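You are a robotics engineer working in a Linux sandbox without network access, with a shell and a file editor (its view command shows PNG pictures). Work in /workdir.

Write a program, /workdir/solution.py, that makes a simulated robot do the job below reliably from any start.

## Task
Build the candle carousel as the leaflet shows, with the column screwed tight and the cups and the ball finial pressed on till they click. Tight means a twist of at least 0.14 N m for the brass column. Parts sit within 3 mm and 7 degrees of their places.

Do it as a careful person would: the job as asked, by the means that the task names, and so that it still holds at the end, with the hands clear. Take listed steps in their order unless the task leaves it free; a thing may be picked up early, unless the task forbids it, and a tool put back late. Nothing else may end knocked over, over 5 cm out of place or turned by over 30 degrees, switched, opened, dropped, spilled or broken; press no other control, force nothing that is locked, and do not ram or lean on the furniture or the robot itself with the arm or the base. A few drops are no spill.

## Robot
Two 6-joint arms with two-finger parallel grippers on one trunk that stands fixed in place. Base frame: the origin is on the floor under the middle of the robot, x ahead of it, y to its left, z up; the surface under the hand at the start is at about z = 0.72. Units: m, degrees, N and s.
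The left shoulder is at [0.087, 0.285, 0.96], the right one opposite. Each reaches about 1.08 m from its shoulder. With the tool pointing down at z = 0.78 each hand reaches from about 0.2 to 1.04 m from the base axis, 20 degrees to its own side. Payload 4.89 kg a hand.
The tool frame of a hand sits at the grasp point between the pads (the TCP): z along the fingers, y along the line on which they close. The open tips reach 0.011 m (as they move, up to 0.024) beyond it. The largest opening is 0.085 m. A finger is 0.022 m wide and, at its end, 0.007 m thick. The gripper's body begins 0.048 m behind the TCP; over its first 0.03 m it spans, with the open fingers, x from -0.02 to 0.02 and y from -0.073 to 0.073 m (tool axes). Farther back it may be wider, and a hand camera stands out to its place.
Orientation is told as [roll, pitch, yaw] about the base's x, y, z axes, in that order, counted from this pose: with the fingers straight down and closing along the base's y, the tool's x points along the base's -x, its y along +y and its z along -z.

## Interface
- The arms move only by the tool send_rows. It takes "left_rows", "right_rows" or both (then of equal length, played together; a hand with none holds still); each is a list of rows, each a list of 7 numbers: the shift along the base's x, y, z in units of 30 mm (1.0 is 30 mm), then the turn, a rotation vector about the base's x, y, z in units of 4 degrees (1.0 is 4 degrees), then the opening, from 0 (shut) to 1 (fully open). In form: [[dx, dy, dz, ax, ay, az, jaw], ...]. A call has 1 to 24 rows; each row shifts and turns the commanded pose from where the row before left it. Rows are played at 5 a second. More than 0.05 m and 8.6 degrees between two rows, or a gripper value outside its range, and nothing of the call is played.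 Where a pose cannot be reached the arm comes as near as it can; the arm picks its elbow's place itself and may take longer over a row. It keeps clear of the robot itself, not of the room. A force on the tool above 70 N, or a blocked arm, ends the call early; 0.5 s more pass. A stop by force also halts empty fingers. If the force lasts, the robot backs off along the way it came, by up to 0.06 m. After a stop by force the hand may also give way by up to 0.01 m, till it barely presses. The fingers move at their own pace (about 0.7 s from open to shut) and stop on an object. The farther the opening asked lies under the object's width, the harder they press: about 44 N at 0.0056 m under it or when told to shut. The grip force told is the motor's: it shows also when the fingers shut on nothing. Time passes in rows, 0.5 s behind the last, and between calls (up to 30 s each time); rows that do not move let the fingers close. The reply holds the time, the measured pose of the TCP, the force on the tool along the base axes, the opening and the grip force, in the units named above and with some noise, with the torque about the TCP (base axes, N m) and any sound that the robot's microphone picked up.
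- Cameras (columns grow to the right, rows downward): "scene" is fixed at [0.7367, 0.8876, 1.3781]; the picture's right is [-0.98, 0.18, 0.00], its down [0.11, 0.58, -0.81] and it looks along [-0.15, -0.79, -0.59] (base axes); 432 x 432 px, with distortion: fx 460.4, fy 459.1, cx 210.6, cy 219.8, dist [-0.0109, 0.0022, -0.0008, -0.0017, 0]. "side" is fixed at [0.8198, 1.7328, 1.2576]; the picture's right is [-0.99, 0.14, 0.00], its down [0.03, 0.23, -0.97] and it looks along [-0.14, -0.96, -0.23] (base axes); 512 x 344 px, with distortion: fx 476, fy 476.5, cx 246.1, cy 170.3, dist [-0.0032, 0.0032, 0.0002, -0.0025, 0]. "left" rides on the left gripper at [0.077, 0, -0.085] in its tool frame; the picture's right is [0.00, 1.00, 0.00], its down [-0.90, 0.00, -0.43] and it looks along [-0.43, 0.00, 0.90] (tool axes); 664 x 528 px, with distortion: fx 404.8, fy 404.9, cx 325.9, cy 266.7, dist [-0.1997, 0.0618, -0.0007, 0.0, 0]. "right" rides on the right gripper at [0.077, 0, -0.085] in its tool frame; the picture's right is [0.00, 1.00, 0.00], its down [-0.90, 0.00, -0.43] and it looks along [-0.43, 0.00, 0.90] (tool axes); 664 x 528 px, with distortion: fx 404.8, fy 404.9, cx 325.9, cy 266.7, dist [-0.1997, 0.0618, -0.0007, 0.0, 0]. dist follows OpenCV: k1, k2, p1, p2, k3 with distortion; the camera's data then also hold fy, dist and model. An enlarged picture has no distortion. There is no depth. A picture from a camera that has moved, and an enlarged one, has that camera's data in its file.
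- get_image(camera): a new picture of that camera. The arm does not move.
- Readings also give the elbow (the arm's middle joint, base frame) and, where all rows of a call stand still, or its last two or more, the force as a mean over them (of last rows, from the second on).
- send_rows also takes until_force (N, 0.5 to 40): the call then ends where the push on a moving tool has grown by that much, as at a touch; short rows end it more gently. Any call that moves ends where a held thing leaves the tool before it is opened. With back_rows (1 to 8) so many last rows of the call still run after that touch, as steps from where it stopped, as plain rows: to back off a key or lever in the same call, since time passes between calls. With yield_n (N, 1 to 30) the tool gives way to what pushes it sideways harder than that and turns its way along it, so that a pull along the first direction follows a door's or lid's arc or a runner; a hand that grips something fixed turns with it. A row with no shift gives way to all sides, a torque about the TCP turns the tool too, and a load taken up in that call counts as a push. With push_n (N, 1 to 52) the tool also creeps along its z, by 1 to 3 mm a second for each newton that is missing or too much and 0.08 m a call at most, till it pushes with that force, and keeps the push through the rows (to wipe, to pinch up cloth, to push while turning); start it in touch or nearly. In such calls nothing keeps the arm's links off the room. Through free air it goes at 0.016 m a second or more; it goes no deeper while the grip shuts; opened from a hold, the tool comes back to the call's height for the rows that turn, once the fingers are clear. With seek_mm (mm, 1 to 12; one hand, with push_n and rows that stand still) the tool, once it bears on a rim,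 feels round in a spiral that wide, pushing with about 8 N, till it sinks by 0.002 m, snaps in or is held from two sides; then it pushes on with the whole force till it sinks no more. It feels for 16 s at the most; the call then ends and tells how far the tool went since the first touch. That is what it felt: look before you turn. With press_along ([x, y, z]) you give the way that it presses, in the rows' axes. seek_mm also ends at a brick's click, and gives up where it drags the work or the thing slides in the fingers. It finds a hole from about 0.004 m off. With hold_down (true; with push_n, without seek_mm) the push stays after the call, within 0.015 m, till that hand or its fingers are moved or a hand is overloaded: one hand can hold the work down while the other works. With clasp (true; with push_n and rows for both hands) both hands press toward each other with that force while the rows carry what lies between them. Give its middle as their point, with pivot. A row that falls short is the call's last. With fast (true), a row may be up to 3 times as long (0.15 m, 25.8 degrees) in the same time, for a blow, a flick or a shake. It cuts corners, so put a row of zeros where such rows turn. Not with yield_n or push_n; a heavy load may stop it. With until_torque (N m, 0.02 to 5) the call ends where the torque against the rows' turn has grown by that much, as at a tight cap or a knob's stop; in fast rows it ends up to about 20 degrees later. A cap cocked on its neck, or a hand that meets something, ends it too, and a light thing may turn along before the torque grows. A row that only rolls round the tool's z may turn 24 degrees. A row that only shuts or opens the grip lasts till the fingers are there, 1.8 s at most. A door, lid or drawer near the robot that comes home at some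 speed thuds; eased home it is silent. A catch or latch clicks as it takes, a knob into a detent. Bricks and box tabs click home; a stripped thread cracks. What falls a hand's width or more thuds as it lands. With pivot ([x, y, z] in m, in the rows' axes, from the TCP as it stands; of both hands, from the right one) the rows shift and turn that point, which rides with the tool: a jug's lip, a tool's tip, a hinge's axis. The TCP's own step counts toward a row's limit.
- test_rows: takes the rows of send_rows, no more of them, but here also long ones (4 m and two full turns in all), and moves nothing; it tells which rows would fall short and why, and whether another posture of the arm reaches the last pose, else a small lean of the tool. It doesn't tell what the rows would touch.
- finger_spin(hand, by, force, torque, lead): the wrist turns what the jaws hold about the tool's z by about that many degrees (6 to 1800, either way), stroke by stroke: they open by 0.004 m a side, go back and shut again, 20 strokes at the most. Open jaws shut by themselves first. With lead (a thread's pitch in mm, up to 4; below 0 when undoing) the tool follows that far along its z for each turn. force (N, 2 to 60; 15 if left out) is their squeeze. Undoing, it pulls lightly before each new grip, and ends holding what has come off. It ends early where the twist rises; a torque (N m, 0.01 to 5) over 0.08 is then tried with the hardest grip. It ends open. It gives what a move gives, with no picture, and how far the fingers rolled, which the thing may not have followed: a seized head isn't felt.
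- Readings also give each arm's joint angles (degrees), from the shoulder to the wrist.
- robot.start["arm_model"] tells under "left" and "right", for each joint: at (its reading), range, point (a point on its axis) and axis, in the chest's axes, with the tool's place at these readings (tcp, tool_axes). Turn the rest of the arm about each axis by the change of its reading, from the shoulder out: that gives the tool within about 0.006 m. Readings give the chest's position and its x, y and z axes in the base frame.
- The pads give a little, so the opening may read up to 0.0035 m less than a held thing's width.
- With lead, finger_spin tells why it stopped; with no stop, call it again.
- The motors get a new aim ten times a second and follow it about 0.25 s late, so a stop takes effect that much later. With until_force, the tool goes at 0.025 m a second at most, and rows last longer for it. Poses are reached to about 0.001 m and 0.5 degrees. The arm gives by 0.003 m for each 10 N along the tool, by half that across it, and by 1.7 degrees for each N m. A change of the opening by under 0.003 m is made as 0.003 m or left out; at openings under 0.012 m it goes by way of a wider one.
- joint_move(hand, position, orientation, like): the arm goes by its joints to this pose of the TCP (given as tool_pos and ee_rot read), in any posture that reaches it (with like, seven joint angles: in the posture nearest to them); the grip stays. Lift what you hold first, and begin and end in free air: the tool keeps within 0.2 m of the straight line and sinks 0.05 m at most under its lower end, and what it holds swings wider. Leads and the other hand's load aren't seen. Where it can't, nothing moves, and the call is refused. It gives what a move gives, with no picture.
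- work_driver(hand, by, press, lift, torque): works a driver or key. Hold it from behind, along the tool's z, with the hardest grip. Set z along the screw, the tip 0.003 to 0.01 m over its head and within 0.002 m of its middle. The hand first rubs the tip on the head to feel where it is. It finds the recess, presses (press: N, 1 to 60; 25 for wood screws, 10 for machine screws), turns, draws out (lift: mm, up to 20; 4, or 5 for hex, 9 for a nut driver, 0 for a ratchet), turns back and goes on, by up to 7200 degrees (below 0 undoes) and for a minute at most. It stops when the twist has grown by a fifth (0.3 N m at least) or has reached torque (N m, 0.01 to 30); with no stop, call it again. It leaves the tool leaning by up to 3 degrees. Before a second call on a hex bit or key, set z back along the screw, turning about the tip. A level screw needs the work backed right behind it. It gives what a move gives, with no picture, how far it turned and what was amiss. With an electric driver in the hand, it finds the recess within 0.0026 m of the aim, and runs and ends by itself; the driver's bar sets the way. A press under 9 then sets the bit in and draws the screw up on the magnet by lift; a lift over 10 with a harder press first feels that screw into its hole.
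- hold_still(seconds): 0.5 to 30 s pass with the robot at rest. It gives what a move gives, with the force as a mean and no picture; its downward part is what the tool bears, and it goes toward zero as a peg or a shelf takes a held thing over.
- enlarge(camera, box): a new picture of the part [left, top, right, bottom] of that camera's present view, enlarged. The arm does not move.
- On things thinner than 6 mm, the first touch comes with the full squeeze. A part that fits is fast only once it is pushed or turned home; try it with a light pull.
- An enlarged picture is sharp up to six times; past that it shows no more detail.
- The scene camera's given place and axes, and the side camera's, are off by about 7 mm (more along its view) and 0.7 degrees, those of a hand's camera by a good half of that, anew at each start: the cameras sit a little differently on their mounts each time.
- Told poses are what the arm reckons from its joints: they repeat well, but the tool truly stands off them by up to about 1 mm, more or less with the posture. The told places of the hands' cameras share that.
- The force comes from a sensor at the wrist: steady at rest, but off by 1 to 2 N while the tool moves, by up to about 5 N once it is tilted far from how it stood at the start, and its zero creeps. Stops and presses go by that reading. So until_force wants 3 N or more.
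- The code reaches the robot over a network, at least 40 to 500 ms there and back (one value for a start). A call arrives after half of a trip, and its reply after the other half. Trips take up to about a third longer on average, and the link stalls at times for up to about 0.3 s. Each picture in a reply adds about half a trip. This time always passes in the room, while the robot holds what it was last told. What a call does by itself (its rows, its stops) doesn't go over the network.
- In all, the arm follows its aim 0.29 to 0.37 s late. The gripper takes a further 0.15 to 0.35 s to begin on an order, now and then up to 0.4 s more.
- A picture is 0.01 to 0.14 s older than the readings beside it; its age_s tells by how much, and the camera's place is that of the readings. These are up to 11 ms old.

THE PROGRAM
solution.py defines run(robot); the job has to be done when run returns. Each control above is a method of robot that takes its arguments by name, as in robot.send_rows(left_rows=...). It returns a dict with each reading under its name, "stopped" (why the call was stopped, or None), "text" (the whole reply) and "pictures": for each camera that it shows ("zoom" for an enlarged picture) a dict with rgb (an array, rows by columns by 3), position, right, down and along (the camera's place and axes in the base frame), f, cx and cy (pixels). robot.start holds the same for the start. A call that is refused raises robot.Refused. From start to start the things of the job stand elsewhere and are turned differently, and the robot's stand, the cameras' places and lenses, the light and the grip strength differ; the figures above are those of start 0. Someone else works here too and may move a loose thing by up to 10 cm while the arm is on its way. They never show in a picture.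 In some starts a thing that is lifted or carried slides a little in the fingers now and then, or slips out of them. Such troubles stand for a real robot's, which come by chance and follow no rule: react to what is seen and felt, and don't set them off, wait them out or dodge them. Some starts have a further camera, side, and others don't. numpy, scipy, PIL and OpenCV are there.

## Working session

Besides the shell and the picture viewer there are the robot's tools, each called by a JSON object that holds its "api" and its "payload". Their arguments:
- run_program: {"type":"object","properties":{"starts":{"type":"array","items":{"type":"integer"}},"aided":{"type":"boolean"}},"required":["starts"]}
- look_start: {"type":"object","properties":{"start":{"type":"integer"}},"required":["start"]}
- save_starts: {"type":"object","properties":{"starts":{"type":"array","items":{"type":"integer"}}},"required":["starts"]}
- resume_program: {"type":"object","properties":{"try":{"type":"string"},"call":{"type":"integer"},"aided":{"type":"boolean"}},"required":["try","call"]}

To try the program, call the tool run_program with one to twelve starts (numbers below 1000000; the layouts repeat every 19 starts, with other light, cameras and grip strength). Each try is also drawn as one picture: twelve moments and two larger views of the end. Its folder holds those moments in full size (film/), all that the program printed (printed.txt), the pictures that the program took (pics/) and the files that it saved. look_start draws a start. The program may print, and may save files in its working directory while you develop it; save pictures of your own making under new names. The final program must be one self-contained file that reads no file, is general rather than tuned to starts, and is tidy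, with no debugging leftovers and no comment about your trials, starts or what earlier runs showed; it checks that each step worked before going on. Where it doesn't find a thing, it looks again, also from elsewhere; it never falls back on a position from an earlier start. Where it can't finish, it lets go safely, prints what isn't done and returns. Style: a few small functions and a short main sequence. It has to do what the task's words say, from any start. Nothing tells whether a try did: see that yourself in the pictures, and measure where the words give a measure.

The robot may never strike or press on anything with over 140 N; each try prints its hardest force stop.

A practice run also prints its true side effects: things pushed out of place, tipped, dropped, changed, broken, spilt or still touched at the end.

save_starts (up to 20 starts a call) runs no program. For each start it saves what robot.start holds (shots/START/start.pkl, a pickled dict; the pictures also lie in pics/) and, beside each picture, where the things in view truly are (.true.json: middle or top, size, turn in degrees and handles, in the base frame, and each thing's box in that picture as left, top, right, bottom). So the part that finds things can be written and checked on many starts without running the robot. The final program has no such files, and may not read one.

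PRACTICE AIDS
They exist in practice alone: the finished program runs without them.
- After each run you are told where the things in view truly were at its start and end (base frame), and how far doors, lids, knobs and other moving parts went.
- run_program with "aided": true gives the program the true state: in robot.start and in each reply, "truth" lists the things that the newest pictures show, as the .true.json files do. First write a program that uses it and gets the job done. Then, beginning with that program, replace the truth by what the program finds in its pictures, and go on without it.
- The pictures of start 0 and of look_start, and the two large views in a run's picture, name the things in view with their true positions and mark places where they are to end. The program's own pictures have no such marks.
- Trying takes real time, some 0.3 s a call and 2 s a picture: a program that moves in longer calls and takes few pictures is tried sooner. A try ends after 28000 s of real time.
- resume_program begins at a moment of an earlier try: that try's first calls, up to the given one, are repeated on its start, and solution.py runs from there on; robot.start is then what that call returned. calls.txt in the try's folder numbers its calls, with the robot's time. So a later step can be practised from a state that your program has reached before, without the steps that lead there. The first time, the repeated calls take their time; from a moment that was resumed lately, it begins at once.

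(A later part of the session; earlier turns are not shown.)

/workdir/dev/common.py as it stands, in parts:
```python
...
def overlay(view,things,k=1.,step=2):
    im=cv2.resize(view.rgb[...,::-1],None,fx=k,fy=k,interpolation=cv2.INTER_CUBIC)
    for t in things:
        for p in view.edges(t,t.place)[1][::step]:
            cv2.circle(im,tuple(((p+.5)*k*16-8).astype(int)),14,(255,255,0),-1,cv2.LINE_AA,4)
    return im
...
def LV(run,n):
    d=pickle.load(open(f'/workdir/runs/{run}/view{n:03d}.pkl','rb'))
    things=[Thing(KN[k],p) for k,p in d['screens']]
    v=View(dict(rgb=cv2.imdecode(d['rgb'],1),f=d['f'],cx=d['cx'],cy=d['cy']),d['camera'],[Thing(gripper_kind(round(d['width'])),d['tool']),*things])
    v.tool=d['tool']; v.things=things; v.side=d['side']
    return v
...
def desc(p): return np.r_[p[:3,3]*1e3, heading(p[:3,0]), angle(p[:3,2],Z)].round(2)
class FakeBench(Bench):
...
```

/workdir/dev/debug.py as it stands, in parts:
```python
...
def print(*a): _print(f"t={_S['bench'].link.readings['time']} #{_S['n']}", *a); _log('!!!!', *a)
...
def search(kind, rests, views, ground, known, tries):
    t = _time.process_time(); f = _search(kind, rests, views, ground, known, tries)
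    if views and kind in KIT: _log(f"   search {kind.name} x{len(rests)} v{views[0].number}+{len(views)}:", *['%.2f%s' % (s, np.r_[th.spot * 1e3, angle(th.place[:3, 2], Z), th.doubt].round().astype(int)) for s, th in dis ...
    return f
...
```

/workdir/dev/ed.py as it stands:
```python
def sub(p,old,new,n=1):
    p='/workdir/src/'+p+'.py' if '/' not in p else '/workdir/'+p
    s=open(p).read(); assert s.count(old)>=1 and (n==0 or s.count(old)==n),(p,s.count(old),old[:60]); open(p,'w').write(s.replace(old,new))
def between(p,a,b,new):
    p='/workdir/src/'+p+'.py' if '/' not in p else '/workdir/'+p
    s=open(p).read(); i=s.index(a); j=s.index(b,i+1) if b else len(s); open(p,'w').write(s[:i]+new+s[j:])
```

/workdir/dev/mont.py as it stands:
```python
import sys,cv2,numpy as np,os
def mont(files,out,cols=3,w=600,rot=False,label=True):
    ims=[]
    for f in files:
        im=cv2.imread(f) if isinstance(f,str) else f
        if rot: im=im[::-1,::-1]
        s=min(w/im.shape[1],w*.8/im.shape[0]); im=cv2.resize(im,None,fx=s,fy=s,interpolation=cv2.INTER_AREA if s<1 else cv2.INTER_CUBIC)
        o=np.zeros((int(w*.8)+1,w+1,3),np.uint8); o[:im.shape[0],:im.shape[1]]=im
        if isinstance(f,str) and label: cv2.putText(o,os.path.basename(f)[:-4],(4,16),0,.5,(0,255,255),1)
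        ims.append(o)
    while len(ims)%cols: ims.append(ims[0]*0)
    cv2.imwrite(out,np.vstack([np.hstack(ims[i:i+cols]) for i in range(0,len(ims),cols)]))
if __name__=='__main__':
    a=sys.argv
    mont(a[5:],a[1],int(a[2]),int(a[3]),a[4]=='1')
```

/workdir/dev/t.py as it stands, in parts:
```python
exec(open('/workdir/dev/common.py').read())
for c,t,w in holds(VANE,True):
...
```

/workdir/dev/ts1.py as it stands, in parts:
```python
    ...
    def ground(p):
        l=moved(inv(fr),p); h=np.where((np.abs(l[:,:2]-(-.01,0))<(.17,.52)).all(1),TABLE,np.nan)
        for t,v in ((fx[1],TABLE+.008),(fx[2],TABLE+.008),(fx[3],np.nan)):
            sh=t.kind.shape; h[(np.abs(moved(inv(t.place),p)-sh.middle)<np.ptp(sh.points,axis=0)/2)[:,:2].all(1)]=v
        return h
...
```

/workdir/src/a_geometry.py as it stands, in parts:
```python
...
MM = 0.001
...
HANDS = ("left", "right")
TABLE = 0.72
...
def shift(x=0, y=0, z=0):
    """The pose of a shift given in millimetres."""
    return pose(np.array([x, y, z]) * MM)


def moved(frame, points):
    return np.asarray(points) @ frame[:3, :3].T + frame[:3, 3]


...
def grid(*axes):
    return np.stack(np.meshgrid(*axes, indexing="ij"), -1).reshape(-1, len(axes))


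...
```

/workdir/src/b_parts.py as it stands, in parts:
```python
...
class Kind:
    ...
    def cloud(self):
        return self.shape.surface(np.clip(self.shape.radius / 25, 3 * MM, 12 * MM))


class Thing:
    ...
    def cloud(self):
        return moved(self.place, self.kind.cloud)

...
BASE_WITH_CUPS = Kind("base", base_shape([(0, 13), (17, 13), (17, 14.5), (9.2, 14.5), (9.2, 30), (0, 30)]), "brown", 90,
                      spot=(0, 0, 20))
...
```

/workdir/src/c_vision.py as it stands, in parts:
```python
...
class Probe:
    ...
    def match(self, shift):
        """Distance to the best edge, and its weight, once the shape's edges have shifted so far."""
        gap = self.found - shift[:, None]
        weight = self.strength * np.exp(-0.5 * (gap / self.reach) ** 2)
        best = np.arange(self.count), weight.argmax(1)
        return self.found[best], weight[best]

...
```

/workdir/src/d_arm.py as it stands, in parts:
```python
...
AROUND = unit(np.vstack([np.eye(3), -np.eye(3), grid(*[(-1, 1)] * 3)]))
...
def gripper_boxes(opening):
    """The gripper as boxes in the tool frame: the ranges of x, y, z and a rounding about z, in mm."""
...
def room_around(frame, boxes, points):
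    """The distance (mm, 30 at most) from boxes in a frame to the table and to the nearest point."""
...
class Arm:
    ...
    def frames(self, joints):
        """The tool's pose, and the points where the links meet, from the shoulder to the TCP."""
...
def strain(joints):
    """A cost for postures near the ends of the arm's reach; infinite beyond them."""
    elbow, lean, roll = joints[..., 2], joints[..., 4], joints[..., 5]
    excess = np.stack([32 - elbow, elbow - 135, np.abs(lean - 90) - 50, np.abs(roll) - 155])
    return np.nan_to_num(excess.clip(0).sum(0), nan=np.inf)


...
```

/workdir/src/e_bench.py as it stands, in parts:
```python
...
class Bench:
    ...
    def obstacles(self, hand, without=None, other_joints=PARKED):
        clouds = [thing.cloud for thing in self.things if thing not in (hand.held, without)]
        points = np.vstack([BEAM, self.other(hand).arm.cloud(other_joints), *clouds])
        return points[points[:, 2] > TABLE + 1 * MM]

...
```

```bash
cd /workdir; PYTHONPATH=dev python - <<'P'
from ed import *
between('d_arm','    def cloud(self, joints):','    def room(self, joints, points):\n        """The distance (mm) from the forearm','''    def cloud(self, joints):
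        """Points round the whole arm, with its foot; the upper arm lies aside from the shoulder and the elbow."""
        tool, (shoulder, elbow, *wrist, tcp) = self.frames(joints)
        aside = 1.15 * (wrist[1] - wrist[0])
        chain = np.array([shoulder - 0.16 * Z, shoulder, shoulder + aside, elbow + aside, elbow, *wrist,
                          (wrist[2] + tcp) / 2])
        spine = np.vstack(np.linspace(chain[:-1], chain[1:], 12))
        corners = np.vstack([grid(*box[:6].reshape(3, 2)) for box in gripper_boxes(40)])
        return np.vstack([*(spine[:, None] + 0.07 * AROUND), moved(tool, corners * MM)])

''')
P
cat > dev/probe.py <<'P'
exec(open('/workdir/dev/common.py').read())
import re
b=FakeBench('025_start66'); b.things=[]
fa=0
for side,path,text in pickle.load(open('runs/027_start0/probe.pkl','rb')):
    h=b.hands[HANDS.index(side)]; pts=b.obstacles(h)
    room=np.array([min(h.arm.room(j,pts),room_around(shift(z=1000)@h.arm.frames(j)[0],gripper_boxes(25),pts+(0,0,1))) for j in path])
    m=re.search(r'\(row (\d+): ([^;]*)',text)
    if m:
        k=int(m[1]); print(side[0],k,m[2].replace('the arm would ','')[:34],path[k].round().astype(int),'room',room[max(k-1,0):k+2].round(),'strain',round(strain(path[k])))
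    elif 'short' in text: print(text[:100])
    elif room.min()<3: fa+=1
print('false alarms',fa)
P
OMP_NUM_THREADS=1 python dev/probe.py | sed 's/  */ /g'
```

```text
l 24 meet the other arm [ 71 64 36 55 110 136] room [ 17. -15.] strain 0
l 23 meet the other arm [ 71 59 50 153 107 -26] room [ -3. -37. -51.] strain 0
l 24 meet the robot's body [ 66 28 123 144 120 19] room [1. 0.] strain 0
l 23 meet the other arm [ 67 33 96 108 126 -43] room [ 12. -32. -49.] strain 0
l 22 meet the other arm [ 53 65 34 109 141 -32] room [ 23. -6. -26.] strain 1
l 24 meet the robot's body [ 74 33 122 151 135 -37] room [0. 0.] strain 0
l 23 meet the other arm [ 69 56 56 89 135 -12] room [ 8. -32. -52.] strain 0
l 20 meet the other arm [ 54 62 30 76 116 13] room [ 22. -16. -12.] strain 2
l 22 meet the other arm [ 68 64 48 129 141 -27] room [ 19. -16. -50.] strain 1
l 24 meet the robot's body [ 75 45 113 172 142 -107] room [3. 0.] strain 2
l 24 meet the other arm [ 60 44 78 102 72 155] room [30. 0.] strain 0
l 24 meet the robot's body [ 42 54 130 239 87 -73] room [ -5. -33.] strain 0
l 22 meet the other arm [ 66 43 89 126 138 17] room [ 12. -30. -52.] strain 0
l 24 meet the other arm [ 70 44 72 121 138 -160] room [-11. -52.] strain 5
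l 22 meet the other arm [ 54 65 27 80 64 -146] room [ 10. -24. -21.] strain 5
l 22 meet the other arm [ 67 49 72 132 115 143] room [ 19. -35. -48.] strain 0
l 21 meet the other arm [ 54 65 28 60 132 -91] room [13. -2. 12.] strain 4
l 24 meet the other arm [ 66 46 84 174 94 -10] room [ 19. -24.] strain 0
l 24 meet the other arm [ 68 61 67 149 130 -117] room [-14. -33.] strain 0
l 23 meet the other arm [ 62 67 19 66 76 -160] room [-10. -19. 13.] strain 19
l 22 meet the other arm [ 69 41 106 163 128 -122] room [ 15. -20. -25.] strain 0
l 24 meet the other arm [ 61 32 98 175 66 15] room [28. 0.] strain 0
l 24 meet the robot's body [ 59 48 137 227 116 -38] room [ 3. -9.] strain 2
l 23 meet the other arm [ 68 56 62 173 97 -5] room [ 3. -40. -57.] strain 0
l 24 meet the other arm [ 66 43 95 170 88 167] room [ 20. -23.] strain 12
r 24 meet the other arm [ 71 64 25 77 94 145] room [30. 7.] strain 7
r 24 meet the other arm [ 56 63 21 71 103 -162] room [ -6. -29.] strain 18
r 21 meet the robot's body [ -18 -59 145 84 69 -113] room [30. 30. 30.] strain 10
r 24 meet the robot's body [ 55 6 147 129 128 -169] room [12. 4.] strain 26
r 23 meet the other arm [ 69 62 44 81 107 -10] room [ 26. -12. -39.] strain 0
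r 21 meet the other arm [ 65 56 63 139 118 -60] room [ 30. -19. -43.] strain 0
r 22 meet the other arm [ 71 35 77 98 138 -53] room [-13. -58. -57.] strain 0
r 23 meet the robot's body [ 70 41 135 211 124 -40] room [0. 0. 0.] strain 0
r 24 meet the robot's body [ 47 49 132 234 109 -51] room [ 2. -13.] strain 0
r 22 meet the other arm [ 54 66 26 97 46 -137] room [ 0. -29. -26.] strain 6
r 24 meet the other arm [ 59 33 98 175 62 -51] room [30. 0.] strain 0
r 24 meet the other arm [ 66 51 70 142 82 -13] room [ 18. -26.] strain 0
r 24 meet the other arm [ 65 46 99 194 85 -144] room [30. 0.] strain 0
r 23 meet the other arm [ 69 54 62 104 118 101] room [ -7. -55. -54.] strain 0
r 24 meet the other arm [ 77 31 101 158 140 44] room [-45. -29.] strain 0
r 24 meet the robot's body [ 64 62 91 209 103 -131] room [-14. -53.] strain 0
r 22 meet the other arm [56 67 32 83 82 1] room [ 5. -1. 26.] strain 0
r 23 meet the other arm [ 76 58 32 59 140 -157] room [-20. -29. -44.] strain 2
r 21 meet the other arm [ 67 68 41 116 139 -29] room [ 30. 6. -43.] strain 0
r 21 meet the robot's body [ 67 34 131 179 140 66] room [0. 0. 0.] strain 0
r 24 meet the other arm [ 71 62 41 124 113 -85] room [ 11. -24.] strain 0
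r 23 meet the other arm [ 65 58 90 190 123 33] room [ 25. -12. -35.] strain 0
false alarms 16
```

```bash
cd /workdir; cat > dev/ins.py <<'P'
import re,sys,glob
for run in sys.argv[1:]:
    for blk in open(run+'/log.txt').read().split('\n== ')[1:]:
        if not blk.startswith('vane'): continue
        L=blk.split('\n'); n=sum('push_n' in l for l in L)
        if n<2: continue
        k=next(i for i,l in enumerate(L) if ' hub a=' in l)
        pk=next((l for l in L if 'pick' in l),'')
        print(run[-7:],L[0][:14],re.sub(r' at \[.*\]|pick vane| cpu.*| tilt','',pk),'presses',n)
        for l in L[k-1:k+1]: print('  ',re.sub(r' +',' ',l)[:-5])
        print('   ',' '.join(re.search(r'p=\[(.*?)\]',l)[1].replace('0.','').replace(' ','') for l in L[k+1:k+4] if 'p=' in l))
P
python dev/ins.py runs/025_start*
```

```text
start49 vane call 317     cost 71 left part 38 doubt 2 tool 25 hold 10 lean 10 presses 13
    v76 vane a=0.54 d=[ 2.18 0.15 -0.21] r=[0.22 3.91 0.72] at=[705.83 -25.53 932.43]
    v77 hub a=0.47 d=[-0.1 0.56 0. ] r=[ 0. -0. -0.37] at=[700.74 -30.53 875.03]
    7179,-014,9365 7184,-0149,9353 7187,-0152,9352
start49 vane call 414   presses 3
    v79 vane a=0.54 d=[-0.61 -0.1 -0.21] r=[ 0.06 -0.4 -0.06] at=[702.9 -40.83 929.26]
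    v80 hub a=0.54 d=[ 1.09 -0.56 0.01] r=[-0. -0. -2.96] at=[701.14 -31.65 875.01]
    7049,-0551,936 705,-0554,9351 7052,-0554,9351
start49 vane call 538     cost 88 right part 39 doubt 2 tool 18 hold 30 lean 10 presses 13
    v115 vane a=0.59 d=[-0.85 0.01 0.31] r=[ 0.14 -0.68 0.13] at=[690.44 -26.85 929.9 ]
    v116 hub a=0.45 d=[-0.58 0.15 0. ] r=[-0. -0. 0.13] at=[699.93 -30.56 875.01]
    6773,-0228,9403 6771,-0226,9373 676,-0224,9354
start49 vane call 627   presses 13
    v118 vane a=0.55 d=[-0.95 -0.13 -0.44] r=[ 0.04 0.99 -0.05] at=[691.78 -27.31 931.57]
    v119 hub a=0.49 d=[ 0.44 -0.89 0. ] r=[-0. -0. 0.95] at=[700.34 -31.11 875. ]
    6778,-0244,9395 678,-0236,9334 678,-0233,9333
start51 vane call 312     cost 39 left part 3 doubt 0.3 tool 3 hold 0 lean 0 presses 2
    v72 vane a=0.47 d=[ 0.24 -0.22 0.93] r=[ 0.06 -1.36 -0.06] at=[ 642.7 -154.6 926.9]
    v73 hub a=0.53 d=[ 0.51 -0.21 0.01] r=[ 0. 0. -0.2] at=[ 638.46 -163.94 875.01]
    6501,-1389,9404 6504,-1397,9368 6494,-1393,9306
start52 vane call 289     cost 39 left part 3 doubt 0.3 tool 13 hold 10 lean 0 presses 13
    v64 vane a=0.49 d=[ 3.93 -0.02 3.55] r=[ 0.2 -3.52 0.64] at=[628.17 77.33 924.09]
    v65 hub a=0.45 d=[0.87 1.07 0. ] r=[ 0. -0. -0.3] at=[628.35 73.73 875.02]
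    6349,1103,9427 6344,1097,9353 6351,1096,9353
start52 vane call 382   presses 13
    v67 vane a=0.47 d=[ 0.21 -0.26 0.01] r=[ 0.24 -0.09 -0.45] at=[625.83 63.53 929.61]
    v68 hub a=0.54 d=[-0.09 -0.5 0.01] r=[-0. 0. -4.33] at=[627.17 72.43 875.01]
    6188,037,9429 6188,0365,9351 6188,0365,935
start55 vane call 351     cost 92 left part 34 doubt 0.3 tool 25 hold 0 lean 10 presses 9
    v78 vane a=0.50 d=[-0.31 0.13 -0.03] r=[-0.07 0.13 0.32] at=[671.49 -45.31 929.95]
    v79 hub a=0.54 d=[ 0.4 -0.52 0. ] r=[-0. 0. -0.6] at=[681.68 -47.82 875.05]
    6503,-0396,9386 6505,-0399,9348 6503,-04,9346
start56 vane call 257     cost 37 left part 3 doubt 0.3 tool 3 hold 0 lean 0 presses 7
    v58 vane a=0.42 d=[1.67 0.05 0.14] r=[-0.44 10.01 -0.17] at=[671.56 -36.44 937.3 ]
    v59 hub a=0.56 d=[0.23 0.23 0.01] r=[ 0. -0. -0.14] at=[664.27 -33.14 875.02]
    6859,-0423,9379 6858,-0426,9378 6861,-0425,9378
start56 vane call 332     cost 39 right part 3 doubt 0.3 tool 3 hold 0 lean 0 presses 15
    v75 vane a=0.35 d=[2.15 0.01 1. ] r=[ 0.1 12.12 0.1 ] at=[670.93 -29.46 939.18]
    v76 hub a=0.46 d=[-0.3 0.75 0. ] r=[ 0. -0. 1.19] at=[664.41 -33.4 875.01]
    6838,-0195,9374 6838,-0193,9373 6833,-02,9374
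```

```bash
cd /workdir; cat > dev/m.py <<'P'
import cv2,numpy as np,sys
cols=int(sys.argv[1]); w=1260//cols; ims=[]
for f in sys.argv[2:]:
    i=cv2.imread('/workdir/runs/'+f); i=cv2.resize(i,(w,int(w*528/664)),interpolation=cv2.INTER_AREA); cv2.putText(i,f[9:],(4,14),0,.5,(0,255,255),1); ims.append(i)
while len(ims)%cols: ims.append(ims[0]*0)
cv2.imwrite('/workdir/v/a.png',np.vstack([np.hstack(ims[k:k+cols]) for k in range(0,len(ims),cols)]))
P
python dev/m.py 3 025_start49/o076_vane.jpg 025_start52/o064_vane.jpg 025_start52/o067_vane.jpg 025_start56/o058_vane.jpg 025_start56/o075_vane.jpg 025_start55/o078_vane.jpg
```

```text
(no output)
```

View /workdir/v/a.png

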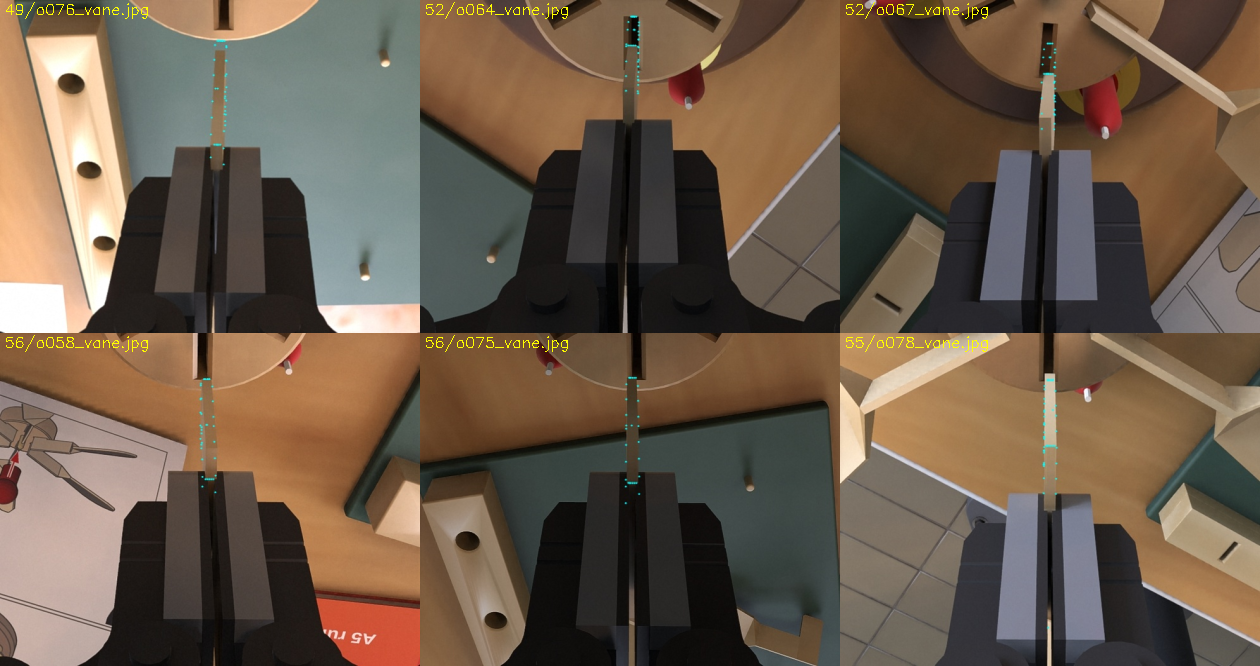

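```bash
cd /workdir; cat > dev/slides.py <<'P'
import re,sys,glob,numpy as np
from collections import defaultdict
D=defaultdict(list)
for run in sys.argv[1:]:
    try: text=open(run+'/log.txt').read()
    except OSError: continue
    slip=text.count('left the tool')>0
    for blk in text.split('\n== ')[1:]:
        L=blk.split('\n'); kind=L[0].split()[0]
        V=[l for l in L if re.match(r'   v\d+ ',l)]
        pk=[l for l in L if l.startswith('  pick')]
        if len(pk)!=1 or len(V)<3 or f' {kind} a=' not in V[1] or '!!!!' in blk[:blk.index(V[1])]: continue
        a,d,r=re.search(r'a=(\S+) d=\[(.*?)\] r=\[(.*?)\]',V[1]).groups(); d=np.array(d.split(),float); r=np.array(r.split(),float)
        tilt=int(re.search(r'part tilt (\d+)',pk[0])[1]); key=kind+('/lying' if tilt>5 else '')
        D[key].append(np.r_[d,r])
        if np.abs(d).max()>1.5 or abs(r[1])>2.5: print(run[5:],'SLIPS' if slip else '',key,V[1].split()[0],a,d,r)
for k,v in D.items(): print(k,len(v),'median',np.median(v,0).round(2),'mad',(1.48*np.median(np.abs(v-np.median(v,0)),0)).round(2))
P
python dev/slides.py runs/01[4-8]_* runs/022* runs/025* | sed 's/  */ /g'; grep -A75 "== vane call 351" runs/025_start55/log.txt | grep "push_n\|inserted" | sed 's/.*p=//; s/ Tz.*//' | tr '\n' ' '
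```

```text
018_start23 SLIPS cup v36 0.61 [ 0.59 -0.01 8.46] [ 0.06 0.66 -0.02]
018_start24 SLIPS cup v31 0.57 [1.73 0.25 0.46] [ 0.09 -0.88 -0.02]
018_start27 candle v50 0.62 [-1.53 0.27 -0.11] [ 0.25 -0.58 -0.2 ]
018_start27 vane/lying v80 0.53 [-1.16 -0.04 -0.4 ] [-0.02 -2.88 -0.51]
018_start3 cup v28 0.61 [-0.03 0.35 6.95] [-0.08 -0.14 0.05]
018_start3 candle v38 0.54 [-0.32 0.39 -1.86] [-0.24 -0.68 0.13]
018_start3 vane v68 0.50 [1.52 0.15 0.98] [-0.14 3.69 0.75]
018_start3 vane v72 0.60 [1.78 0.12 1.14] [-0.43 3.1 0.39]
018_start3 vane/lying v80 0.50 [ 1.71 0.01 -0.03] [-0.04 2.72 0.13]
025_start49 SLIPS vane/lying v76 0.54 [ 2.18 0.15 -0.21] [0.22 3.91 0.72]
025_start52 vane v64 0.49 [ 3.93 -0.02 3.55] [ 0.2 -3.52 0.64]
025_start53 SLIPS cup v28 0.60 [0.57 0.4 7.81] [ 0.42 0.38 -0.03]
025_start54 finial/lying v99 0.64 [-1.45 0.49 2.21] [-0.46 -4.22 2.56]
025_start54 finial/lying v111 0.54 [-1.4 0.01 5.42] [ 0.01 -4.29 -0.06]
025_start55 SLIPS vane v74 0.51 [2.22 0.04 1.52] [0.01 4.43 0.37]
025_start55 SLIPS finial/lying v123 0.60 [-0.73 0.1 2.24] [ 0.03 -0.22 0.15]
025_start56 vane v58 0.42 [1.67 0.05 0.14] [-0.44 10.01 -0.17]
025_start56 vane v75 0.35 [2.15 0.01 1. ] [ 0.1 12.12 0.1 ]
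column 21 median [ 0.02 -0.01 -0.03 0.13 0.04 0. ] mad [0.56 0.46 0.04 0.33 0.16 0.01]
cup 74 median [-0.06 0.11 0.06 0.03 0.24 0. ] mad [0.6 0.3 0.26 0.17 0.26 0.01]
candle 72 median [-0.4 0.07 -0.04 0.02 -0.29 0.01] mad [0.44 0.3 0.07 0.29 0.31 0.07]
vane 66 median [ 0.23 0.02 0.02 -0.06 -0.22 0.06] mad [0.71 0.12 0.05 0.14 0.36 0.34]
vane/lying 32 median [-0.34 0.02 -0.02 -0.01 -0.08 0.1 ] mad [0.59 0.16 0.06 0.1 0.52 0.22]
finial 6 median [-0.36 0.1 -0.15 0.05 -0.08 0. ] mad [0.4 0.38 0.16 0.24 0.37 0.02]
hub 9 median [ 0.21 0.02 0.05 0.06 0.37 -0.05] mad [0.46 0.19 0.21 0.15 0.34 0.24]
cup/lying 3 median [0.2 0.04 0.13 0.17 0.45 0.25] mad [0.36 0.3 0.04 0. 0.73 0.16]
finial/lying 12 median [-0.07 0.1 0.24 0.02 -0.19 0.03] mad [0.81 0.17 0.21 0.06 0.13 0.16]
[0.6503, -0.04, 0.9346] F=[-1.5, 0.9, 9.8] [0.6516, -0.0398, 0.9345] F=[-1.3, 0.6, 10.1] [0.6497, -0.0396, 0.9342] F=[-1.5, 0.3, 9.4] [0.6506, -0.0393, 0.9344] F=[-1.3, 0.9, 10.3] [0.6505, -0.041, 0.9344] F=[-1.5, 1.3, 10.3] [0.6517, -0.0397, 0.9346] F=[-1.8, 0.4, 9.1] [0.6515, -0.0409, 0.9345] F=[-1.4, 0.2, 9.1] [0.6501, -0.0387, 0.9346] F=[-3.4, 0.6, 9.9] [0.6487, -0.0399, 0.9214] F=[-4.4, 0.6, 3.5]   inserted, left [-1.91 -0.1  -1.65] calls 52 
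```

```bash
cd /workdir; python dev/m.py 3 025_start49/o115_vane.jpg 025_start49/o116_hub.jpg 025_start55/o079_hub.jpg
```

```text
(no output)
```

View /workdir/v/a.png

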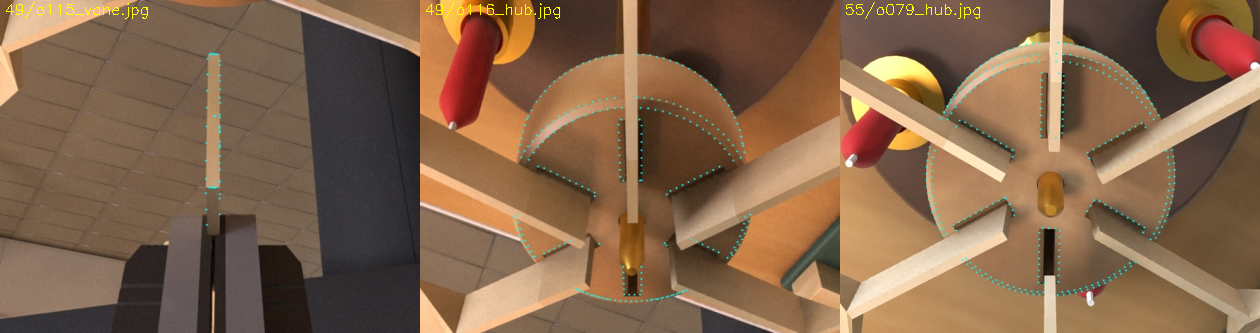

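```bash
cd /workdir; cat > dev/seq.py <<'P'
import re,sys,numpy as np
run,call=sys.argv[1:3]
blk=open(f'/workdir/runs/{run}/log.txt').read().split(f'call {call} ')[1].split('\n== ')[0].split('!!!! Trouble')[0]
hub=np.array(re.search(r'hub a=.*at=\[(.*?)\]',blk)[1].split(),float); L=blk[blk.index('hub a='):].split('\n')
P=[(np.array(re.search(r'p=\[(.*?)\]',l)[1].split(','),float)*1e3,np.array(re.search(r'F=\[(.*?)\]',l)[1].split(','),float),'P' if 'push_n' in l else 'T' if 'touch' in l else '-') for l in L if ' p=' in l]
o=P[0][0]-(0,0,3); u=(o-hub)*(1,1,0); u/=np.linalg.norm(u); A=np.array([u,np.cross((0,0,1),u),(0,0,1)])
print(run,call,' '.join(('|' if k=='-' else k+'(%.1f %.1f %.1f)'%tuple(A@(p-o))+('F%.0f,%.0f'%tuple((A@f)[[0,2]]) if k=='P' else '')) for p,f,k in P))
P
python dev/seq.py 025_start49 538; python dev/seq.py 025_start49 627;  python dev/seq.py 025_start55 351; python dev/seq.py 025_start49 414;  python dev/seq.py 025_start51 312
```

```text
025_start49 538 | T(0.3 -0.1 0.0) P(1.4 0.0 -1.9)F4,9 | T(-0.5 -0.2 -1.8) P(0.5 -0.2 -3.4)F4,9 | T(0.9 -0.0 -3.7) P(1.1 -0.1 -4.2)F2,11 | T(0.3 -0.4 -3.8) P(0.4 -0.5 -3.9)F1,8 | T(0.1 0.1 -4.1) P(0.2 0.5 -4.2)F-0,10 | T(-0.6 -0.5 -4.2) P(-0.8 -0.7 -4.2)F1,9 | T(-0.4 0.3 -4.0) P(-0.3 0.5 -4.1)F2,11 | T(1.0 -1.8 -3.0) P(1.1 -2.0 -3.1)F2,11 | T(1.8 0.4 -4.5) P(1.9 0.6 -4.6)F1,9 | T(-1.1 0.4 -4.1) P(-1.3 0.1 -4.1)F3,9 | T(1.8 0.1 -4.8) P(1.8 -0.1 -4.9)F2,11 | T(-1.7 -0.8 -4.0) P(-1.7 -0.9 -4.1)F1,9 | T(-1.5 1.2 -3.2) P(-1.4 0.8 -3.5)F2,10
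025_start49 627 | T(0.0 -0.8 -3.1) P(0.1 -1.1 -3.2)F1,9 | T(-1.2 -1.1 -3.1) P(-1.1 -1.3 -3.2)F2,11 | T(-0.1 -0.4 -3.1) P(0.0 -0.7 -3.2)F1,9 | T(-0.0 -1.4 -3.2) P(0.1 -1.5 -3.4)F2,11 | T(-0.5 0.4 -2.3) P(-0.6 -0.5 -3.0)F0,7 | T(-1.5 -0.8 -3.0) P(-1.5 -1.1 -3.2)F2,9 | T(-1.3 -0.2 -3.1) P(-1.2 -0.4 -3.2)F2,9 | T(0.2 -1.1 -3.4) P(0.4 -1.2 -3.6)F1,8 | T(0.1 -0.4 -3.3) P(0.3 -0.3 -3.5)F1,11 | T(-1.2 -1.0 -3.0) P(-1.3 -1.1 -3.0)F4,9 | T(0.4 -0.7 -3.5) P(0.6 -0.9 -3.6)F1,10 | T(-1.3 -1.4 -3.1) P(-1.3 -1.7 -3.2)F2,9 | T(-1.7 0.9 -2.4) P(-1.8 0.8 -2.5)F4,9
025_start55 351 | T(-0.3 0.2 -0.8) P(-0.1 0.4 -1.0)F2,10 | T(-1.5 -0.3 -1.0) P(-1.3 -0.1 -1.1)F1,10 | T(0.4 0.0 -1.1) P(0.6 0.2 -1.4)F2,9 | T(-0.5 -0.3 -0.9) P(-0.2 -0.4 -1.2)F1,10 | T(-0.7 1.4 -1.0) P(-0.5 1.3 -1.2)F2,10 | T(-1.7 -0.6 -0.7) P(-1.4 -0.3 -1.0)F2,9 | T(-1.6 0.8 -1.0) P(-1.5 1.0 -1.1)F1,9 | T(0.5 -1.1 -0.9) P(0.4 -0.8 -1.0)F3,10 | T(1.6 0.9 -2.7) P(1.5 0.7 -14.2)F4,4
025_start49 414 | T(0.3 0.1 2.1) P(0.3 0.2 2.1)F-1,9 | T(-2.0 -0.4 -0.2) P(-2.3 0.1 -6.2)F-4,8 P(-2.2 0.1 -10.6)F-1,7
025_start51 312 | T(-0.6 -0.6 -0.6) P(-0.7 0.5 -6.8)F-0,-0 P(-0.0 0.3 -13.0)F1,10
```

```bash
cd /workdir; cat > dev/radial.py <<'P'
import re,sys,numpy as np
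np.set_printoptions(precision=2,suppress=True,linewidth=200)
R=[]
for run in sys.argv[1:]:
    try: text=open(run+'/log.txt').read()
    except OSError: continue
    for blk in text.split('\n== ')[1:]:
        if not blk.startswith('vane') or 'inserted' not in blk: continue
        blk=blk[:blk.index('calls',blk.index('inserted'))+9]
        if '!!!!' in blk: continue
        hub=np.array(re.search(r'hub a=.*at=\[(.*?)\]',blk)[1].split(),float); L=[l for l in blk[blk.index('hub a='):].split('\n') if ' p=' in l]
        p=[np.array(re.search(r'p=\[(.*?)\]',l)[1].split(','),float)*1e3 for l in L]
        left=np.array(re.search(r'left \[(.*?)\] calls',blk)[1].split(),float); aim=p[-1]-left
        u=(aim-hub)*(1,1,0); u/=np.linalg.norm(u); A=np.array([u,np.cross((0,0,1),u),(0,0,1)])
        R.append(np.r_[A@left,(A@(p[0]-aim))[:2],len(p)])
R=np.array(R); print(len(R),'median',np.median(R,0),'sd',R.std(0)); 
for k in range(4): print(np.percentile(R[:,k],[0,5,25,50,75,95,100]))
print('stuck at first:'); print(R[R[:,5]>2]); print('glide',np.percentile((R[:,0]-R[:,3])[R[:,5]==2],[0,5,25,50,75,95,100])); print(np.corrcoef(R[:,0],R[:,2])[0,1])
P
python dev/radial.py runs/018_* runs/022* runs/024* runs/025*
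```

```text
93 median [ 0.09  0.03  0.41  0.03 -0.03  2.  ] sd [0.43 0.33 0.8  0.42 0.4  2.76]
[-1.68 -0.41 -0.14  0.09  0.33  0.63  1.82]
[-0.58 -0.39 -0.2   0.03  0.29  0.6   0.92]
[-1.75 -1.03  0.09  0.41  0.76  1.81  3.03]
[-0.73 -0.65 -0.28  0.03  0.35  0.74  1.1 ]
stuck at first:
[[ 0.53 -0.19 -1.58 -0.05 -0.38  8.  ]
 [ 0.11  0.81 -0.28 -0.35 -0.08  3.  ]
 [ 0.3  -0.06  0.71 -0.69 -0.58  3.  ]
 [ 0.39 -0.29 -1.71  0.76  0.32  3.  ]
 [ 1.25 -0.11 -1.75  0.38 -0.38  8.  ]
 [-1.68  0.13  1.77  0.54  0.09  7.  ]
 [ 0.21  0.63 -0.33  0.25  0.32  4.  ]
 [ 0.3  -0.17 -1.1  -0.44  0.15  3.  ]
 [ 0.82  0.41 -0.98 -0.42  0.63  3.  ]
 [-0.03  0.15  0.12 -0.43  0.23  3.  ]
 [ 0.02  0.32  0.46  0.69  0.5   3.  ]
 [ 0.01 -0.39  0.2  -0.3  -0.41  3.  ]
 [ 0.09  0.92  0.71  0.6   0.16  3.  ]
 [ 1.82  0.57 -1.65  0.35 -0.12 27.  ]
 [-0.79 -0.33  0.38  0.61 -0.61  5.  ]]
glide [-1.18 -0.65 -0.23 -0.01  0.36  0.77  1.3 ]
-0.4758007026095772
```

```bash
cd /workdir; for s in 54 55; do grep -B5 -m1 "column is no longer" runs/025_start$s/log.txt | grep -v "#" | sed 's/  */ /g' | cut -c1-130; done; for s in 49 51; do grep -B3 -m1 "missed the cup" runs/025_start$s/log.txt | sed 's/  */ /g' | cut -c1-130; grep -A40 -m1 "missed the cup" runs/025_start$s/log.txt | grep -m3 "search cup\|examine"| sed 's/  */ /g' | cut -c1-130; done; a=$(grep -B1 -m1 "column is no longer" runs/025_start54/log.txt | head -1 | awk '{printf "%03d", substr($1,2)}'); b=$(grep -B1 -m1 "column is no longer" runs/025_start55/log.txt | head -1 | awk '{printf "%03d", substr($1,2)}'); python dev/m.py 3 025_start54/o${a}_column.jpg 025_start55/o${b}_column.jpg 025_start54/o099_finial.jpg
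```

```text
 pick finial cost 116 left at [670.81 238.61 730.98] part tilt 82 doubt 0.3 tool tilt 42 hold tilt 40 lean 0 cpu=90
 v81 finial a=0.62 d=[ 0.55 1.06 -0.36] r=[ 0.31 0.06 -0.39] at=[675.67 216.34 727.06] 0.0s
 v82 finial a=0.56 d=[ 1.07 -0.01 0.36] r=[-0.01 -0.22 0.02] at=[816.59 -9.38 933.05] 0.0s
 v83 column a=0.00 d=[0. 0. 0.] r=[0. 0. 0.] at=[815.6 -10.43 740.05] 0.3s
!!!! Trouble: the column is no longer where it was.
 pick finial cost 111 left at [786.9 208.55 738.96] part tilt 82 doubt 0.3 tool tilt 42 hold tilt 40 lean 0 cpu=85
 v81 finial a=0.69 d=[-0.4 -0.37 -0.27] r=[ 0.04 0.18 -0.15] at=[809.74 203.32 735.16] 0.0s
 v82 finial a=0.62 d=[0.48 0.17 0.21] r=[ 0.02 -0.11 0.04] at=[681.37 -48.58 932.09] 0.0s
 v83 column a=0.00 d=[0. 0. 0.] r=[0. 0. 0.] at=[681.71 -47.84 740.05] 0.3s
!!!! Trouble: the column is no longer where it was.
 pick cup cost 14 left at [853.1 104.82 743.05] part tilt 0 doubt 0.3 tool tilt 0 hold tilt 0 lean 0 cpu=53
 v22 cup a=0.66 d=[ 0.19 -0.63 0.18] r=[ 0.05 -0.05 0.18] at=[853.3 104.2 728.23] 0.1s
 #120 t=273.0 {'until_force': 6} p=[0.8537, 0.1043, 0.7677] F=[0.4, 0.8, 0.2] Tz=0.0 w=0.0267 
!!!! Trouble: the fingers missed the cup.
 search cup x1 v23+5: 0.57[816 141 743 0 0] 1s
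 examine cup [816. 141. 743.] 0.025
 search cup x4 v30+2: 0.67[816 141 743 0 0] 2s
 pick cup cost 13 left at [887.32 228.39 734.98] part tilt 0 doubt 0.3 tool tilt 0 hold tilt 0 lean 0 cpu=57
 v27 cup a=0.61 d=[ 0.06 -0.56 -0.1 ] r=[-0.2 0.07 0.07] at=[887.37 227.78 719.88] 0.1s
 #144 t=313.9 {'until_force': 6} p=[0.8876, 0.228, 0.7601] F=[0.0, -0.3, 0.5] Tz=0.02 w=0.0267 
!!!! Trouble: the fingers missed the cup.
 search cup x1 v28+5: 0.57[924 137 735 0 0] 1s
 examine cup [924. 137. 735.] 0.025
 search cup x4 v35+2: 0.63[924 136 735 0 0] 0.17[910 124 735 116 0] 2s
```

View /workdir/v/a.png

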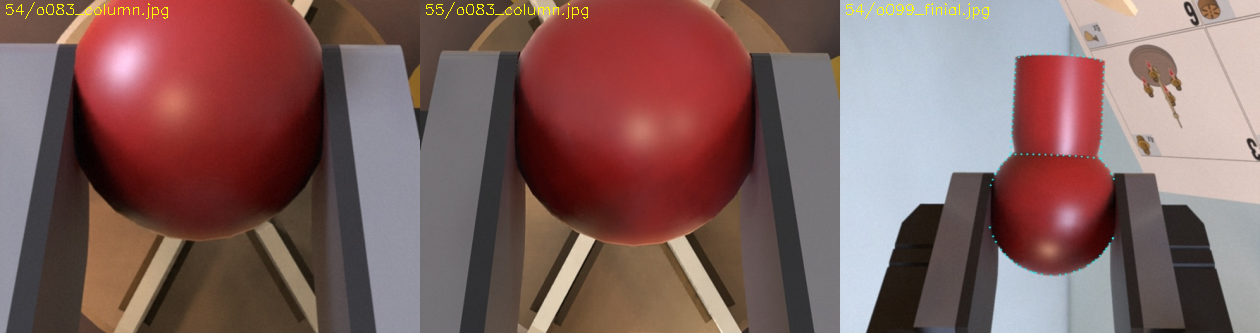

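```bash
cd /workdir; grep -A12 -m1 "fell short" runs/025_start50/log.txt | sed 's/  */ /g' | cut -c1-150 | head -9; grep -n "above\|70 N\|83" runs/025_start50/log.txt | grep -v " a=\|touch$\|push_n\|pick\|tilt" | cut -c1-250 | tail -2; cat > dev/t.py <<'P'
exec(open('/workdir/dev/common.py').read())
run='025_start50'; b=FakeBench(run,279); n=len(glob.glob(f'runs/{run}/view*.pkl')); ims=[]
for k in (64,n-4,n):
    v=LV(run,k); del v.screens[1:]
    f=search(BASE_WITH_CUPS,BASE_WITH_CUPS.rests,[v],lambda p:TABLE+0*b.ground(p),[],3); print(k,[(round(s,2),desc(t.place)) for s,t in f])
    ims.append(overlay(v,[f[0][1]],.63))
cv2.imwrite('v/a.png',np.hstack(ims))
P
OMP_NUM_THREADS=1 python dev/t.py | sed 's/  */ /g; s/np.float64//g; s/array//g'
```

```text
!!!! Trouble: the left arm was stopped on its way: it fell short.
== hub call 291 t=604.6 cpu=92
 v65 finial a=0.64 d=[-0.55 0.5 0.21] r=[ 0.07 -0.12 0.17] at=[675.16 13.52 931.63] 0.0s
 v66 column a=0.48 d=[ 0.57 -0.31 0. ] r=[0. 0. 0.] at=[675.88 13.59 740. ] 0.4s
 #295 t=612.5 {'until_force': 6} p=[0.6709, -0.0055, 0.9446] F=[-0.7, -5.2, -0.2] Tz=0.08 w=0.0208 
 #296 t=614.4 {'until_force': 6} p=[0.6713, -0.0059, 0.9311] F=[-0.6, -6.3, -1.9] Tz=0.01 w=0.0208 {'heard': 'snap'} row 6 (left hand): touch
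 #297 t=616.2 {'push_n': 10} p=[0.6711, -0.0063, 0.9309] F=[0.4, -3.9, 9.8] Tz=0.03 w=0.0208 
 #301 t=621.1 {'until_force': 6} p=[0.6698, -0.0052, 0.9459] F=[-0.5, -5.4, -7.1] Tz=0.08 w=0.0208 
 #302 t=623.1 {'until_force': 6} p=[0.6706, -0.0046, 0.9319] F=[0.0, -5.4, -4.4] Tz=0.05 w=0.0208 row 7 (left hand): touch
287:    #389 t=771.2 {} p=[0.6838, 0.2952, 1.0271] F=[2.0, -1.0, -0.8] Tz=-0.01 w=0.0179 {'stops so far': '1, the hardest at 83 N'} 
288:    #390 t=775.5 {} p=[0.4775, 0.4661, 1.066] F=[2.0, -1.1, -0.2] Tz=-0.02 w=0.0179 {'stops so far': '1, the hardest at 83 N'} 
64 [((0.52), ([675.31, 13.9 , 720. , 45.58, 0.05])), ((0.52), ([675.31, 13.9 , 720. , 45.58, 0.05])), ((0.52), ([675.31, 13.9 , 720. , 45.59, 0.05]))]
67 [((0.15), ([ 647.71, -135.72, 720. , 80.96, 0.04])), ((0.14), ([ 645.55, -137.51, 720. , 21.13, 0.02])), ((0.09), ([704.69, -40.77, 720. , 34.38, 0. ]))]
71 [((0.13), ([ 628.73, -114.45, 720. , 72.83, 0.01])), ((0.13), ([ 633.13, -114.63, 720. , 67.72, 0.02])), ((0.12), ([641.4 , -93.51, 720. , 19.04, 0. ]))]
```

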